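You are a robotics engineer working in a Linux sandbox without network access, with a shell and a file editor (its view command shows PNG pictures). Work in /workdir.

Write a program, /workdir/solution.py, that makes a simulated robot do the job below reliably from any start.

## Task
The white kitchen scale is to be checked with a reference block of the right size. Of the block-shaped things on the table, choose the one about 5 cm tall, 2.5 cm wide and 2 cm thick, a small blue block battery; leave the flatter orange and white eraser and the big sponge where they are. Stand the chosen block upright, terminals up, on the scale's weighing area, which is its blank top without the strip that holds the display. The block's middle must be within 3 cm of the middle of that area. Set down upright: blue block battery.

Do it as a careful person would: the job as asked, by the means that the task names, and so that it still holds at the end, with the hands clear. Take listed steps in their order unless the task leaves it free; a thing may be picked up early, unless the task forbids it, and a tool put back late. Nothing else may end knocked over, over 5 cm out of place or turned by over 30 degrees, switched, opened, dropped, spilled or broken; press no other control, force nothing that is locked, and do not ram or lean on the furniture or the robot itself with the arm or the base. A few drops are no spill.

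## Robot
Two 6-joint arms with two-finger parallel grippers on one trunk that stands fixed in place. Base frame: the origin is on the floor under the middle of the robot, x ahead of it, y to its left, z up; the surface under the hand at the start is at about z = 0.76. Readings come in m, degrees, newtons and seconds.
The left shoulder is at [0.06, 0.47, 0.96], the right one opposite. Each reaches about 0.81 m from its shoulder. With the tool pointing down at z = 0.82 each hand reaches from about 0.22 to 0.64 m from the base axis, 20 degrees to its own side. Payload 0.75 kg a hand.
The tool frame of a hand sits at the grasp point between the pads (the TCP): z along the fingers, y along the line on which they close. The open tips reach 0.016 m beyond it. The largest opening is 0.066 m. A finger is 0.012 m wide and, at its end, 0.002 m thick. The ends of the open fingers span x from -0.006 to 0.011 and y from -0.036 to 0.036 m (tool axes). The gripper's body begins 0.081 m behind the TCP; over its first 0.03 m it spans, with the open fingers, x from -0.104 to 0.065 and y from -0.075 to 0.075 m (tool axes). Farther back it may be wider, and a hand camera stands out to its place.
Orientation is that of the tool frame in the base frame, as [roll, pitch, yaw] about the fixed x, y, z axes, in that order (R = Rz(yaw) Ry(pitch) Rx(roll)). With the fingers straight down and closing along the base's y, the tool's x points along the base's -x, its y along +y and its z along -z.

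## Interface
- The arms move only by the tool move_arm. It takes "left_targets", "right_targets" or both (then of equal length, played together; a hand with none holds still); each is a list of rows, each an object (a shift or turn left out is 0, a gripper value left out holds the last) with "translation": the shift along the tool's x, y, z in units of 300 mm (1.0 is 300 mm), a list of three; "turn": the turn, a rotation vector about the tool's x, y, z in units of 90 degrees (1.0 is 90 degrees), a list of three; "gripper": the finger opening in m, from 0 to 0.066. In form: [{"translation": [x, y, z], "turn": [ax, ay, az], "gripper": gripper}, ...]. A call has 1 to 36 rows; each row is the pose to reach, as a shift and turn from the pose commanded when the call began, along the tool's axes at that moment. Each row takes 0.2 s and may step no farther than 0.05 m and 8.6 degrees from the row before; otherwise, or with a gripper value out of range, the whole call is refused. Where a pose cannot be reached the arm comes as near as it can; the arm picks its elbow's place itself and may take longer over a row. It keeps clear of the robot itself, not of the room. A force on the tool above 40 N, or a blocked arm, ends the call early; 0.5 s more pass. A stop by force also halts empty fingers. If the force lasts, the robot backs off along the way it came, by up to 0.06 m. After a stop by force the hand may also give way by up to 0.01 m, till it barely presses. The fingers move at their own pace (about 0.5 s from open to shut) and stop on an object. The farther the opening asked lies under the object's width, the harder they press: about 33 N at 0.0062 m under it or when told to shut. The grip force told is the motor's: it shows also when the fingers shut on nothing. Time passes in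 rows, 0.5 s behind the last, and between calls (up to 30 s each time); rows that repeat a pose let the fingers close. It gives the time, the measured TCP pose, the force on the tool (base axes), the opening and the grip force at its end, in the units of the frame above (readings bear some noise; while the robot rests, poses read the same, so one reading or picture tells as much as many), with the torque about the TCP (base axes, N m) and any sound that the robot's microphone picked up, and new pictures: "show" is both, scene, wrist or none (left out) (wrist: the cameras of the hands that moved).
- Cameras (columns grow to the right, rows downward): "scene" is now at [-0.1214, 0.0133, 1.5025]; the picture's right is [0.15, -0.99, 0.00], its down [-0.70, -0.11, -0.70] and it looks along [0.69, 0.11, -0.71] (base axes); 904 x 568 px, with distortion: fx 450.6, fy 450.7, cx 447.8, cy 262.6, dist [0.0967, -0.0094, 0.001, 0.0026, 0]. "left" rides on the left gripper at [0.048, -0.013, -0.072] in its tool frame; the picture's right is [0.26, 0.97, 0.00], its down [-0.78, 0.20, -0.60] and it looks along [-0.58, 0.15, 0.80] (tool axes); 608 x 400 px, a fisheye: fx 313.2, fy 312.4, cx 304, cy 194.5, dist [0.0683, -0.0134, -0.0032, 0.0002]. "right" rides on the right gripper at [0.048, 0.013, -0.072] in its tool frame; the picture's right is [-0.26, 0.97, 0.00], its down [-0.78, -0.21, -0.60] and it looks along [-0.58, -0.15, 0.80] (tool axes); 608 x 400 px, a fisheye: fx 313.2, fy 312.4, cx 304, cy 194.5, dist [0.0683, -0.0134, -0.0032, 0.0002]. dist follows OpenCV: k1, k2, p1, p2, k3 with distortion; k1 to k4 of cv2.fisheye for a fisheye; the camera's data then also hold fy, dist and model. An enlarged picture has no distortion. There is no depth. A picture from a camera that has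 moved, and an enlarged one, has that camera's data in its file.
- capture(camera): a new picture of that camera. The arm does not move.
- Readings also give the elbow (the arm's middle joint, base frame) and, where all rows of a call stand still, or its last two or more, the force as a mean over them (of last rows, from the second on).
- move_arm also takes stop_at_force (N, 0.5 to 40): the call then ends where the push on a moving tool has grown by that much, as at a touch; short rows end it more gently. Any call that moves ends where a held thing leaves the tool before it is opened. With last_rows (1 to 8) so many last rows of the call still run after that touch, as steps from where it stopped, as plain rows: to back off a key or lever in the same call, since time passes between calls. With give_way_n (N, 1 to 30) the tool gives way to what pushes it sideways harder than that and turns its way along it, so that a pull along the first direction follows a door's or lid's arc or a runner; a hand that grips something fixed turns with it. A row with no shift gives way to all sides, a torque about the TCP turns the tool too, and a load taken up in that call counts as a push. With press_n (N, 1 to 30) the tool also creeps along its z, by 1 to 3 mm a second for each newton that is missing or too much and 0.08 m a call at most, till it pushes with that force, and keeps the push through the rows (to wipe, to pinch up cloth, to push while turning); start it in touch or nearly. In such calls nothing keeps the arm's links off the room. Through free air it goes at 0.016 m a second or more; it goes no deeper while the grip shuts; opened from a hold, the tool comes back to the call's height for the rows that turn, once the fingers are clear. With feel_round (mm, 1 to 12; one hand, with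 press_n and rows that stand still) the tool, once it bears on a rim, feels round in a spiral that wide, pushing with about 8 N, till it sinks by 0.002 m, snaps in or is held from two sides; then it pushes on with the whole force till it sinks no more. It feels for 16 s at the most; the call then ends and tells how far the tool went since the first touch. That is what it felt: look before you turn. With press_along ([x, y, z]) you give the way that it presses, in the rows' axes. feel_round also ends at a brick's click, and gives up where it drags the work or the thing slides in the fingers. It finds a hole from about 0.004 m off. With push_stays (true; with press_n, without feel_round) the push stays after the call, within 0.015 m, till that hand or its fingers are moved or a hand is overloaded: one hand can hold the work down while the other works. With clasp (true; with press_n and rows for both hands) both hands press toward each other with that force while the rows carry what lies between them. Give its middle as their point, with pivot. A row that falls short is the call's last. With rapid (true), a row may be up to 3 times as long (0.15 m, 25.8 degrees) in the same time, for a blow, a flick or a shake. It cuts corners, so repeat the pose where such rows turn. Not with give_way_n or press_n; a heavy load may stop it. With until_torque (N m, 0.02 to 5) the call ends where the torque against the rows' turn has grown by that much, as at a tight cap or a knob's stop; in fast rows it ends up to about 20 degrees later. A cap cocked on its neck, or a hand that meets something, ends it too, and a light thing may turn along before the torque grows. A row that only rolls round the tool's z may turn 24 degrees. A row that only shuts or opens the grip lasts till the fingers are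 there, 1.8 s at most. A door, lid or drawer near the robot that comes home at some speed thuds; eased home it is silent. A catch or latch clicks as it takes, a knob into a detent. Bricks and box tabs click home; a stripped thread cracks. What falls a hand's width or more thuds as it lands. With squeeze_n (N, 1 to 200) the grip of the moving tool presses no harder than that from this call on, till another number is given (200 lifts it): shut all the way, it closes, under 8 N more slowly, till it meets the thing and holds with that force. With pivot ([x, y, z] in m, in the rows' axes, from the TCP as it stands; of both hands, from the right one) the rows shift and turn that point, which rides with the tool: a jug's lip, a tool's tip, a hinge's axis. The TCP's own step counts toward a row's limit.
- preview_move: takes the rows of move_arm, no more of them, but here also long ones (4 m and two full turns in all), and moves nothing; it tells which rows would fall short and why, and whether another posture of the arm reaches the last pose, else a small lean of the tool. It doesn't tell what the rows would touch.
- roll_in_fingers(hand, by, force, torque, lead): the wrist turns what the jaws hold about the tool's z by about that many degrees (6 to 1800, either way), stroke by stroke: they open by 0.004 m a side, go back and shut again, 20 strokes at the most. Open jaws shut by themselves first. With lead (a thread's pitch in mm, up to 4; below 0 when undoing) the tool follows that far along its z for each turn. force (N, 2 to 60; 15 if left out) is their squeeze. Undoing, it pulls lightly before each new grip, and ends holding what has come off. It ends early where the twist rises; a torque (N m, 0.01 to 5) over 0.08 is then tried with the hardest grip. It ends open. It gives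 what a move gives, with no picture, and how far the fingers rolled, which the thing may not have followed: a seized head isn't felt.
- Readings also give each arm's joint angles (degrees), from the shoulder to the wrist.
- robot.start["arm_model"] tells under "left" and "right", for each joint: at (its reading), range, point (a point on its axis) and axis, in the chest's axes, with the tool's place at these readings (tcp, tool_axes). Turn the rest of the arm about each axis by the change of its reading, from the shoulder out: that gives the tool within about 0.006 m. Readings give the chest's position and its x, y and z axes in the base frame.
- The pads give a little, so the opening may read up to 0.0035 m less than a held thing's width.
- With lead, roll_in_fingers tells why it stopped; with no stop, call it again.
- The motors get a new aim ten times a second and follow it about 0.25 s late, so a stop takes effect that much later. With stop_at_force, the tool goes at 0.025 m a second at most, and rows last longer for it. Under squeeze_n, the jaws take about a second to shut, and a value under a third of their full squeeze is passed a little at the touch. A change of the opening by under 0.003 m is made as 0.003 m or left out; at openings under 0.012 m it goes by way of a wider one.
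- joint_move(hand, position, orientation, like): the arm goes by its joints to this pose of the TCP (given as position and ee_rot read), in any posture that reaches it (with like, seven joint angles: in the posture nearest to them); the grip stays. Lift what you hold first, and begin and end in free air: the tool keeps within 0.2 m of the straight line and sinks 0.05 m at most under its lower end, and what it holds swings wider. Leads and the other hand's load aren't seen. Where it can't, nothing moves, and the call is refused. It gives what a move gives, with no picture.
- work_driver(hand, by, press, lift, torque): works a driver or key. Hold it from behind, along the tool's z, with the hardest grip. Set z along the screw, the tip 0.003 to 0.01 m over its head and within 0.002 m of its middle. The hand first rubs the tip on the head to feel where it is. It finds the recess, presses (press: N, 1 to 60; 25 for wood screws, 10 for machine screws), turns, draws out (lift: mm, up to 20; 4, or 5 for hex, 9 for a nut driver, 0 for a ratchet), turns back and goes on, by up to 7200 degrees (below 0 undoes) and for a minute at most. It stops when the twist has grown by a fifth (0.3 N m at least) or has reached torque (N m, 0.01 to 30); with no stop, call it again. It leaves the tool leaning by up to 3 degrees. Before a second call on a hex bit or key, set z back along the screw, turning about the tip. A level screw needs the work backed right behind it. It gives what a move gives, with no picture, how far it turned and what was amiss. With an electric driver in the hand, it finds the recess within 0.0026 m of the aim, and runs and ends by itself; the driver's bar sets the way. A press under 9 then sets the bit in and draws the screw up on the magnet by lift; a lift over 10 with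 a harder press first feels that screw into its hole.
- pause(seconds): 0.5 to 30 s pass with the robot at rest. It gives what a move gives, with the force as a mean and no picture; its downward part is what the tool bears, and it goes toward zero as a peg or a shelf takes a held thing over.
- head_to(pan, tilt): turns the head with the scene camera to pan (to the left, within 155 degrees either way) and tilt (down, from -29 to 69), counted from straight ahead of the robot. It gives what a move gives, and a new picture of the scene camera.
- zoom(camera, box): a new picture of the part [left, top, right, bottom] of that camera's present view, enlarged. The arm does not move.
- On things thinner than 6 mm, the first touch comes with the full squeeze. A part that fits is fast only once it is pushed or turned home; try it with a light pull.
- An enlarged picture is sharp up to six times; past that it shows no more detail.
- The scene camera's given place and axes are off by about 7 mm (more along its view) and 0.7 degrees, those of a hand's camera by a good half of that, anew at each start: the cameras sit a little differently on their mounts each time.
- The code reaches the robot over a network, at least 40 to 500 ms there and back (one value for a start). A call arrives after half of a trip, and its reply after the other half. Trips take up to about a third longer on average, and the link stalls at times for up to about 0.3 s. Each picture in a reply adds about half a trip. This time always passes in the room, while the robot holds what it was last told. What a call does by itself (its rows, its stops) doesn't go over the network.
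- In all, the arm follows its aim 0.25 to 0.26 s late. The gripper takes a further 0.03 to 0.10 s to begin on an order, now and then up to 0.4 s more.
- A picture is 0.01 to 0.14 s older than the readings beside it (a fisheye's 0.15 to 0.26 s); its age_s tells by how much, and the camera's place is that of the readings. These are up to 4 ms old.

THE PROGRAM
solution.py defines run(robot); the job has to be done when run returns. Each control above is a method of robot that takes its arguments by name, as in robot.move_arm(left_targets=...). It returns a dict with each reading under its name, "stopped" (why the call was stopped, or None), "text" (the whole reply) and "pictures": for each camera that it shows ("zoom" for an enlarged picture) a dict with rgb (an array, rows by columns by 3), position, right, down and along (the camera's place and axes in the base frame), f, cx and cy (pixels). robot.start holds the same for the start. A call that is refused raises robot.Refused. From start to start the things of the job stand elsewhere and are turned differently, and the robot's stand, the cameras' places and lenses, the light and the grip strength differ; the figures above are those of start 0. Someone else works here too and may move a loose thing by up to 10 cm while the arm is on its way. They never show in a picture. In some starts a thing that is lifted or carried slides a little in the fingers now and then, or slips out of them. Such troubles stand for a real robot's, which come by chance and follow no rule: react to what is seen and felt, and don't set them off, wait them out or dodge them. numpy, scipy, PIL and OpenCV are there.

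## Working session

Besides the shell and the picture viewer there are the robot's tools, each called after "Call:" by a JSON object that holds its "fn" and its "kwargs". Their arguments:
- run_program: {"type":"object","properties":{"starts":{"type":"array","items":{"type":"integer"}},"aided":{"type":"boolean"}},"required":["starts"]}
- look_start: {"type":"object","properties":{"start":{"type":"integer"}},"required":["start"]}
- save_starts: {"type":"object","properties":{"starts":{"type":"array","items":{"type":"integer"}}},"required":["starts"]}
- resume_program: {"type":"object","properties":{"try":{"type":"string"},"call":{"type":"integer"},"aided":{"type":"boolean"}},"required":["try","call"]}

Start 0 reads:
time_s: 0.0
left_position: [0.4002, 0.227, 1.0165]
left_ee_rot: [179.6, -0.6, -180.0]
left_force: [0.0, 1.0, 0.7]
left_wrist_torque: [-0.01, -0.04, -0.03]
left_finger_gap: 0.0661
left_finger_force: 0.0
left_joint angles: [35.5, 12.2, 0.0, 82.5, 0.0, 86.1, 35.5]
left_elbow: [0.1588, 0.3989, 1.2412]
right_position: [0.3393, -0.1002, 1.0083]
right_ee_rot: [-179.4, -0.4, -179.9]
right_force: [0.7, 0.6, 0.0]
right_wrist_torque: [0.03, -0.04, 0.0]
right_finger_gap: 0.0661
right_finger_force: 0.0
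right_joint angles: [52.9, 21.7, 0.0, 70.0, 0.0, 89.1, 52.8]
right_elbow: [0.1601, -0.3369, 1.217]
chest position: [0.0, 0.0001, 0.9598]
chest axes: [[1.0, -0.0002, 0.0], [0.0002, 1.0, 0.0], [0.0, 0.0, 1.0]]
head pan, tilt: [8.8, 45.5]
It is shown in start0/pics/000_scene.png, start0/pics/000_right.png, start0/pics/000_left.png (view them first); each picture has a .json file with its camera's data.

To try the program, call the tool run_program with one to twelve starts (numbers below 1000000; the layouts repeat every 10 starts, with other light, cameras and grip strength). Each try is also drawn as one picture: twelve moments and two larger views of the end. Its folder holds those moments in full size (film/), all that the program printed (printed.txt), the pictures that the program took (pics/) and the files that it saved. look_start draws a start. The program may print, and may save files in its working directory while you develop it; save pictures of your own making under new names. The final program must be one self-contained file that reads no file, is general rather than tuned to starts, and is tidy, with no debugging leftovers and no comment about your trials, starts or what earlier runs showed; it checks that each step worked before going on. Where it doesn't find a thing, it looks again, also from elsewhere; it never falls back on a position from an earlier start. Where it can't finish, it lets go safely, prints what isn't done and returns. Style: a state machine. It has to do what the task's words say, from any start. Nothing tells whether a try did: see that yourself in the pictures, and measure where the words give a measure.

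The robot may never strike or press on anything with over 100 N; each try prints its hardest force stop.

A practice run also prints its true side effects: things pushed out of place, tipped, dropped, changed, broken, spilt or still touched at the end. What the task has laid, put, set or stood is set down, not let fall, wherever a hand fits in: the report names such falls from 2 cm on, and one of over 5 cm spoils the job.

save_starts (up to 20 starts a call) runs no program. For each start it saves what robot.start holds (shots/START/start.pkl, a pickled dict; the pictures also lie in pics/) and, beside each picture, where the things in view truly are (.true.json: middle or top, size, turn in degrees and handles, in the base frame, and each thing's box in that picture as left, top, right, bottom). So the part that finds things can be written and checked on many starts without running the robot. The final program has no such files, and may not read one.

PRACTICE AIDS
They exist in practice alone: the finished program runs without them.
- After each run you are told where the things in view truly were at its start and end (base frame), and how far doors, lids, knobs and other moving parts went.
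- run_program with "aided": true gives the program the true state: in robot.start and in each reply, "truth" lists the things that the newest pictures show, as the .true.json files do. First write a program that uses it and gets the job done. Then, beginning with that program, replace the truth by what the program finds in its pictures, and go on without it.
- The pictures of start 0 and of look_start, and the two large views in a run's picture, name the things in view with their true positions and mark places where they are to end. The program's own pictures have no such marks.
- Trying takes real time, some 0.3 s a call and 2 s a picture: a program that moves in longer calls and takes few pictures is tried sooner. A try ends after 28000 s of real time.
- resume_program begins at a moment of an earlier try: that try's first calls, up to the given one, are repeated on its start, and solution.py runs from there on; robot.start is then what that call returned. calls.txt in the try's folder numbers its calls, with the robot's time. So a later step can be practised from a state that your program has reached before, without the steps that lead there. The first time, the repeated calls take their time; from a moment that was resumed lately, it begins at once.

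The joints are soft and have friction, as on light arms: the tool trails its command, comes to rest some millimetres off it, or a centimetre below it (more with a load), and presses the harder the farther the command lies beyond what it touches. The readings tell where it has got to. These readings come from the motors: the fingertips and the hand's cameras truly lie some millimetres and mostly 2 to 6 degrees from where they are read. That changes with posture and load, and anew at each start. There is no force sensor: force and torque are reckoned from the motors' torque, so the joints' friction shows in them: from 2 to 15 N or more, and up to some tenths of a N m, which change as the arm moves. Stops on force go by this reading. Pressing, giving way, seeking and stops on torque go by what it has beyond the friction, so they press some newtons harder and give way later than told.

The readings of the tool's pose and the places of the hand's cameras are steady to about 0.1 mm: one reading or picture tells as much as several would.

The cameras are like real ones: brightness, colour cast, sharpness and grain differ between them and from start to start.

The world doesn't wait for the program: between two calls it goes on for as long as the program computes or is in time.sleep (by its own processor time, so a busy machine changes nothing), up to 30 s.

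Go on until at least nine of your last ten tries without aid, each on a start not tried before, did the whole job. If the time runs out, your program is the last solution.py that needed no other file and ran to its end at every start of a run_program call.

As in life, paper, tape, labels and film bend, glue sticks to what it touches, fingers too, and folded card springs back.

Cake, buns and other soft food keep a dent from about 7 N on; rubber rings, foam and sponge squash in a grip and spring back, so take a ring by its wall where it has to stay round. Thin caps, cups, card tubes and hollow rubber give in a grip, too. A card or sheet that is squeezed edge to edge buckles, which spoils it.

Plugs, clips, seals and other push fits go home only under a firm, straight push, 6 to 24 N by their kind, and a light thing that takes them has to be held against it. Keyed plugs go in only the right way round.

```bash
cd /workdir; ls -laR . | head -50; cat start0/pics/*.json; python3 -c "import numpy, scipy, cv2, PIL; print(numpy.__version__, scipy.__version__, cv2.__version__, PIL.__version__)"; nproc; free -g
```

```text
.:
total 16
drwxr-xr-x  4 agent agent 4096 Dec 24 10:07 .
drwxr-xr-x 22 root  root  4096 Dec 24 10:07 ..
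drwxr-xr-x  2 agent agent 4096 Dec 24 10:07 pics
drwxr-xr-x  3 agent agent 4096 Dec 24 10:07 start0

./pics:
total 8
drwxr-xr-x 2 agent agent 4096 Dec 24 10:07 .
drwxr-xr-x 4 agent agent 4096 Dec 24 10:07 ..

./start0:
total 12
drwxr-xr-x 3 agent agent 4096 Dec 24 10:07 .
drwxr-xr-x 4 agent agent 4096 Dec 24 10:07 ..
drwxr-xr-x 2 agent agent 4096 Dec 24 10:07 pics

./start0/pics:
total 1448
drwxr-xr-x 2 agent agent   4096 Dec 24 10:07 .
drwxr-xr-x 3 agent agent   4096 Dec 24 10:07 ..
-rw-r--r-- 1 agent agent    274 Jan  1  1970 000_left.json
-rw-r--r-- 1 agent agent 354486 Jan  1  1970 000_left.png
-rw-r--r-- 1 agent agent    276 Jan  1  1970 000_right.json
-rw-r--r-- 1 agent agent 341286 Jan  1  1970 000_right.png
-rw-r--r-- 1 agent agent    275 Jan  1  1970 000_scene.json
-rw-r--r-- 1 agent agent 759532 Jan  1  1970 000_scene.png
{"position": [0.3523, 0.2131, 1.0886], "right": [-0.2538, 0.9672, 0.0089], "down": [0.7816, 0.1997, 0.591], "along": [0.5699, 0.1569, -0.8067], "f": 313.2, "cx": 304.0, "cy": 194.5, "fy": 312.4, "dist": [0.0683, -0.0134, -0.0032, 0.0002], "model": "fisheye", "age_s": 0.205}{"position": [0.291, -0.0866, 1.0815], "right": [0.2567, 0.9664, -0.0125], "down": [0.7791, -0.1993, 0.5944], "along": [0.5719, -0.1623, -0.804], "f": 313.2, "cx": 304.0, "cy": 194.5, "fy": 312.4, "dist": [0.0683, -0.0134, -0.0032, 0.0002], "model": "fisheye", "age_s": 0.221}{"position": [-0.1214, 0.0133, 1.5025], "right": [0.153, -0.9882, 0.0], "down": [-0.7048, -0.1091, -0.7009], "along": [0.6927, 0.1072, -0.7132], "f": 450.6, "cx": 447.8, "cy": 262.6, "fy": 450.7, "dist": [0.0967, -0.0094, 0.001, 0.0026, 0], "model": "radial", "age_s": 0.015}2.3.5 1.16.1 4.12.0 12.3.0
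2
               total        used        free      shared  buff/cache   available
Mem:               3           0           3           0           0           3
Swap:              0           0           0
```

View /workdir/start0/pics/000_scene.png

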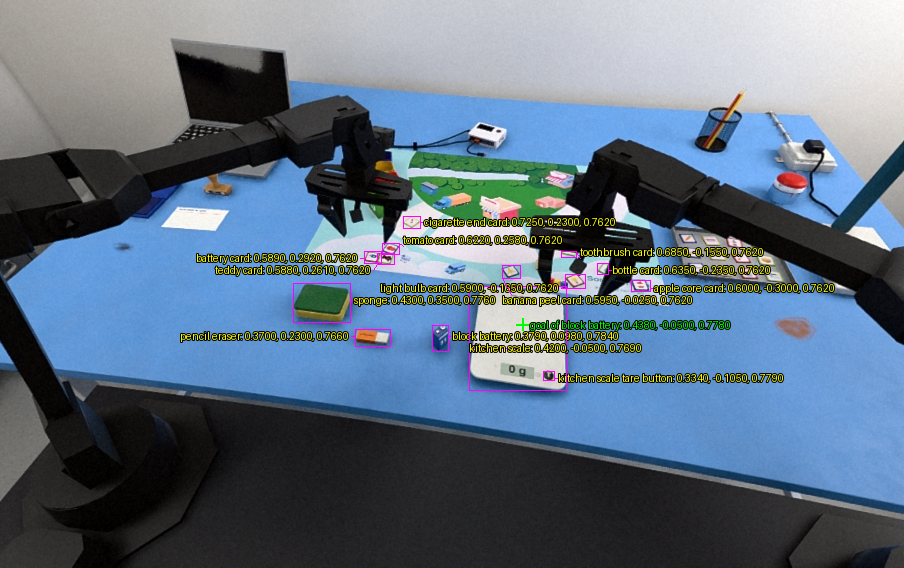

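View /workdir/start0/pics/000_right.png

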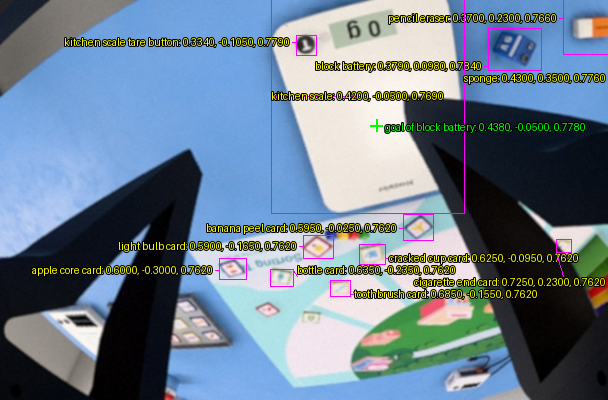

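View /workdir/start0/pics/000_left.png

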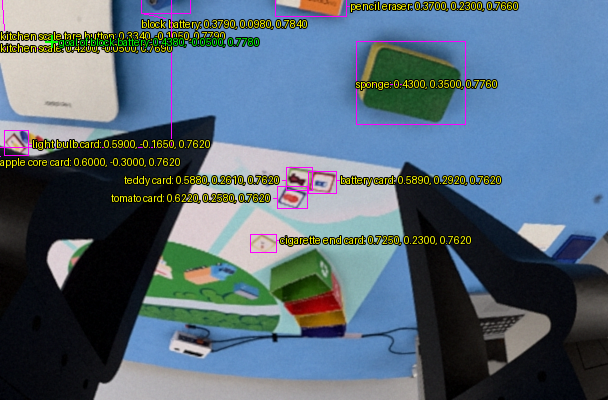

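Call:
{"fn": "save_starts", "kwargs": {"starts": [0,1,2,3,4,5,6,7,8,9,10,11,12,13,14,15,16,17,18,19]}}

```text
shots/0: start.pkl, pics/000_scene.true.json, pics/000_right.true.json, pics/000_left.true.json
shots/1: start.pkl, pics/000_scene.true.json, pics/000_right.true.json, pics/000_left.true.json
shots/2: start.pkl, pics/000_scene.true.json, pics/000_right.true.json, pics/000_left.true.json
shots/3: start.pkl, pics/000_scene.true.json, pics/000_right.true.json, pics/000_left.true.json
shots/4: start.pkl, pics/000_scene.true.json, pics/000_right.true.json, pics/000_left.true.json
shots/5: start.pkl, pics/000_scene.true.json, pics/000_right.true.json, pics/000_left.true.json
shots/6: start.pkl, pics/000_scene.true.json, pics/000_right.true.json, pics/000_left.true.json
shots/7: start.pkl, pics/000_scene.true.json, pics/000_right.true.json, pics/000_left.true.json
shots/8: start.pkl, pics/000_scene.true.json, pics/000_right.true.json, pics/000_left.true.json
shots/9: start.pkl, pics/000_scene.true.json, pics/000_right.true.json, pics/000_left.true.json
shots/10: start.pkl, pics/000_scene.true.json, pics/000_right.true.json, pics/000_left.true.json
shots/11: start.pkl, pics/000_scene.true.json, pics/000_right.true.json, pics/000_left.true.json
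shots/12: start.pkl, pics/000_scene.true.json, pics/000_right.true.json, pics/000_left.true.json
shots/13: start.pkl, pics/000_scene.true.json, pics/000_right.true.json, pics/000_left.true.json
shots/14: start.pkl, pics/000_scene.true.json, pics/000_right.true.json, pics/000_left.true.json
shots/15: start.pkl, pics/000_scene.true.json, pics/000_right.true.json, pics/000_left.true.json
shots/16: start.pkl, pics/000_scene.true.json, pics/000_right.true.json, pics/000_left.true.json
shots/17: start.pkl, pics/000_scene.true.json, pics/000_right.true.json, pics/000_left.true.json
shots/18: start.pkl, pics/000_scene.true.json, pics/000_right.true.json, pics/000_left.true.json
shots/19: start.pkl, pics/000_scene.true.json, pics/000_right.true.json, pics/000_left.true.json
```

```bash
cd /workdir; ls -R shots/0; cat shots/0/pics/000_scene.true.json; echo; python3 -c "
import pickle
s=pickle.load(open('shots/0/start.pkl','rb'))
for k,v in s.items():
    if k=='pictures':
        for c,p in v.items(): print(c,{a:(b if a!='rgb' else b.shape) for a,b in p.items()})
    else: print(k,repr(v))
"
```

```text
shots/0:
pics
start.pkl

shots/0/pics:
000_left.json
000_left.png
000_left.true.json
000_right.json
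000_right.png
000_right.true.json
000_scene.json
000_scene.png
000_scene.true.json
{"time_s": 0.0, "things": [{"name": "block battery", "centre": [0.379, 0.098, 0.784], "size": [0.026, 0.018, 0.048], "yaw": -36.0, "tilt": 0, "foot_top_z": [0.76, 0.808], "box": [432, 325, 448, 351]}, {"name": "kitchen scale pan", "top": [0.438, -0.05, 0.778], "size": [0.146, 0.14], "yaw": -90.0}, {"name": "kitchen scale tare button", "centre": [0.334, -0.105, 0.779], "handles": [[0.334, -0.105, 0.781]], "moves": "slides", "axis": [0.0, 0.0, -1.0], "now": -0.0, "shut_open": [0.0, 0.002], "box": [543, 371, 554, 380]}, {"name": "pencil eraser", "centre": [0.37, 0.23, 0.766], "size": [0.062, 0.022, 0.012], "yaw": -90.0, "tilt": 0, "foot_top_z": [0.76, 0.772], "box": [355, 329, 390, 346]}, {"name": "kitchen scale", "centre": [0.42, -0.05, 0.769], "size": [0.17, 0.22, 0.018], "yaw": -90.0, "tilt": 0, "foot_top_z": [0.76, 0.778], "box": [469, 286, 566, 390]}, {"name": "sponge", "centre": [0.43, 0.35, 0.776], "corners": [[0.46, 0.305, 0.763], [0.46, 0.395, 0.763], [0.4, 0.395, 0.763], [0.4, 0.305, 0.789]], "top_z": 0.792, "box": [293, 283, 350, 322]}, {"name": "teddy card", "centre": [0.588, 0.261, 0.762], "size": [0.03, 0.03, 0.003], "yaw": -92.0, "tilt": 0, "foot_top_z": [0.76, 0.763], "box": [377, 253, 394, 264]}, {"name": "battery card", "centre": [0.589, 0.292, 0.762], "size": [0.03, 0.03, 0.003], "yaw": -91.0, "tilt": 0, "foot_top_z": [0.76, 0.763], "box": [364, 251, 381, 263]}, {"name": "tomato card", "centre": [0.622, 0.258, 0.762], "size": [0.03, 0.03, 0.003], "yaw": -105.0, "tilt": 0, "foot_top_z": [0.76, 0.763], "box": [382, 243, 399, 254]}, {"name": "light bulb card", "centre": [0.59, -0.165, 0.762], "size": [0.03, 0.03, 0.003], "yaw": -57.0, "tilt": 0, "foot_top_z": [0.76, 0.763], "box":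 [565, 274, 585, 288]}, {"name": "banana peel card", "centre": [0.595, -0.025, 0.762], "size": [0.03, 0.03, 0.003], "yaw": -59.0, "tilt": 0, "foot_top_z": [0.76, 0.763], "box": [502, 265, 520, 278]}, {"name": "cracked cup card", "centre": [0.625, -0.095, 0.762], "size": [0.03, 0.03, 0.003], "yaw": -89.0, "tilt": 0, "foot_top_z": [0.76, 0.763]}, {"name": "bottle card", "centre": [0.635, -0.235, 0.762], "size": [0.03, 0.03, 0.003], "yaw": -119.0, "tilt": 0, "foot_top_z": [0.76, 0.763], "box": [597, 263, 608, 274]}, {"name": "apple core card", "centre": [0.6, -0.3, 0.762], "size": [0.03, 0.03, 0.003], "yaw": -82.0, "tilt": 0, "foot_top_z": [0.76, 0.763], "box": [631, 280, 650, 291]}, {"name": "cigarette end card", "centre": [0.725, 0.23, 0.762], "size": [0.03, 0.03, 0.003], "yaw": -121.0, "tilt": 0, "foot_top_z": [0.76, 0.763], "box": [403, 216, 420, 228]}, {"name": "toothbrush card", "centre": [0.685, -0.155, 0.762], "size": [0.03, 0.03, 0.003], "yaw": -99.0, "tilt": 0, "foot_top_z": [0.76, 0.763], "box": [561, 251, 576, 257]}]}
stopped None
text 'time_s: 0.0\nleft_position: [0.4002, 0.227, 1.0165]\nleft_ee_rot: [179.6, -0.6, -180.0]\nleft_force: [0.0, 1.0, 0.7]\nleft_wrist_torque: [-0.01, -0.04, -0.03]\nleft_finger_gap: 0.0661\nleft_finger_force: 0.0\nleft_joint angles: [35.5, 12.2, 0.0, 82.5, 0.0, 86.1, 35.5]\nleft_elbow: [0.1588, 0.3989, 1.2412]\nright_position: [0.3393, -0.1002, 1.0083]\nright_ee_rot: [-179.4, -0.4, -179.9]\nright_force: [0.7, 0.6, 0.0]\nright_wrist_torque: [0.03, -0.04, 0.0]\nright_finger_gap: 0.0661\nright_finger_force: 0.0\nright_joint angles: [52.9, 21.7, 0.0, 70.0, 0.0, 89.1, 52.8]\nright_elbow: [0.1601, -0.3369, 1.217]\nchest position: [0.0, 0.0001, 0.9598]\nchest axes: [[1.0, -0.0002, 0.0], [0.0002, 1.0, 0.0], [0.0, 0.0, 1.0]]\nhead pan, tilt: [8.8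, 45.5]'
time_s 0.0
left_position [0.4002, 0.227, 1.0165]
left_ee_rot [179.6, -0.6, -180.0]
left_force [0.0, 1.0, 0.7]
left_wrist_torque [-0.01, -0.04, -0.03]
left_finger_gap 0.0661
left_finger_force 0.0
left_joint angles [35.5, 12.2, 0.0, 82.5, 0.0, 86.1, 35.5]
left_elbow [0.1588, 0.3989, 1.2412]
right_position [0.3393, -0.1002, 1.0083]
right_ee_rot [-179.4, -0.4, -179.9]
right_force [0.7, 0.6, 0.0]
right_wrist_torque [0.03, -0.04, 0.0]
right_finger_gap 0.0661
right_finger_force 0.0
right_joint angles [52.9, 21.7, 0.0, 70.0, 0.0, 89.1, 52.8]
right_elbow [0.1601, -0.3369, 1.217]
chest position [0.0, 0.0001, 0.9598]
chest axes [[1.0, -0.0002, 0.0], [0.0002, 1.0, 0.0], [0.0, 0.0, 1.0]]
head pan, tilt [8.8, 45.5]
scene {'position': array([-0.1214,  0.0133,  1.5025]), 'right': array([ 0.153 , -0.9882,  0.    ]), 'down': array([-0.7048, -0.1091, -0.7009]), 'along': array([ 0.6927,  0.1072, -0.7132]), 'f': 450.6, 'cx': 447.8, 'cy': 262.6, 'fy': 450.7, 'dist': array([ 0.0967, -0.0094,  0.001 ,  0.0026,  0.    ]), 'model': 'radial', 'age_s': 0.015, 'rgb': (568, 904, 3)}
right {'position': array([ 0.291 , -0.0866,  1.0815]), 'right': array([ 0.2567,  0.9664, -0.0125]), 'down': array([ 0.7791, -0.1993,  0.5944]), 'along': array([ 0.5719, -0.1623, -0.804 ]), 'f': 313.2, 'cx': 304.0, 'cy': 194.5, 'fy': 312.4, 'dist': array([ 0.0683, -0.0134, -0.0032,  0.0002]), 'model': 'fisheye', 'age_s': 0.221, 'rgb': (400, 608, 3)}
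left {'position': array([0.3523, 0.2131, 1.0886]), 'right': array([-0.2538,  0.9672,  0.0089]), 'down': array([0.7816, 0.1997, 0.591 ]), 'along': array([ 0.5699,  0.1569, -0.8067]), 'f': 313.2, 'cx': 304.0, 'cy': 194.5, 'fy': 312.4, 'dist': array([ 0.0683, -0.0134, -0.0032,  0.0002]), 'model': 'fisheye', 'age_s': 0.205, 'rgb': (400, 608, 3)}
arm_model {'left': {'at': [35.53, 12.2, 0.0, 82.49, 0.01, 86.06, 35.48], 'range': [[-175.0, 175.0], [-104.0, 70.0], [0.0, 0.0], [2.0, 178.0], [-175.0, 175.0], [-105.0, 126.0], [-175.0, 175.0]], 'point': [[0.06, 0.47, -0.048], [0.06, 0.47, 0.0], [0.06, 0.47, 0.0], [0.159, 0.3993, 0.2806], [0.3212, 0.2835, 0.2643], [0.4023, 0.2255, 0.2561], [0.4011, 0.2263, 0.1514]], 'axis': [[0.0, 0.0, -1.0], [0.5812, 0.8138, 0.0], [0.0, 0.0, 0.0], [0.5812, 0.8138, 0.0], [-0.811, 0.5792, 0.0818], [0.5812, 0.8138, -0.0002], [0.0109, -0.0075, 0.9999]], 'slides': [False, False, False, False, False, False, False], 'tcp': [0.4002, 0.227, 0.0564], 'tool_axes': [[-1.0, 0.0001, 0.0101], [0.0001, 1.0, 0.0075], [-0.0101, 0.0075, -0.9999]]}, 'right': {'at': [52.93, 21.69, 0.0, 69.96, -0.01, 89.12, 52.82], 'range': [[-175.0, 175.0], [-104.0, 70.0], [0.0, 0.0], [2.0, 178.0], [-175.0, 175.0], [-105.0, 126.0], [-175.0, 175.0]], 'point': [[0.06, -0.47, -0.0481], [0.06, -0.47, 0.0], [0.06, -0.47, 0.0], [0.1602, -0.3374, 0.2567], [0.2807, -0.1778, 0.251], [0.3409, -0.0981, 0.2481], [0.3401, -0.0992, 0.1433]], 'axis': [[0.0, 0.0, 1.0], [-0.7979, 0.6027, 0.0], [0.0, 0.0, 0.0], [-0.7979, 0.6027, 0.0], [0.6025, 0.7976, -0.0289], [-0.7979, 0.6027, -0.0001], [-0.0081, -0.0108, -0.9999]], 'slides': [False, False, False, False, False, False, False], 'tcp': [0.3394, -0.1002, 0.0483], 'tool_axes': [[-1.0, -0.0011, 0.0073], [-0.0012, 0.9999, -0.0108], [-0.0073, -0.0108, -0.9999]]}}
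```

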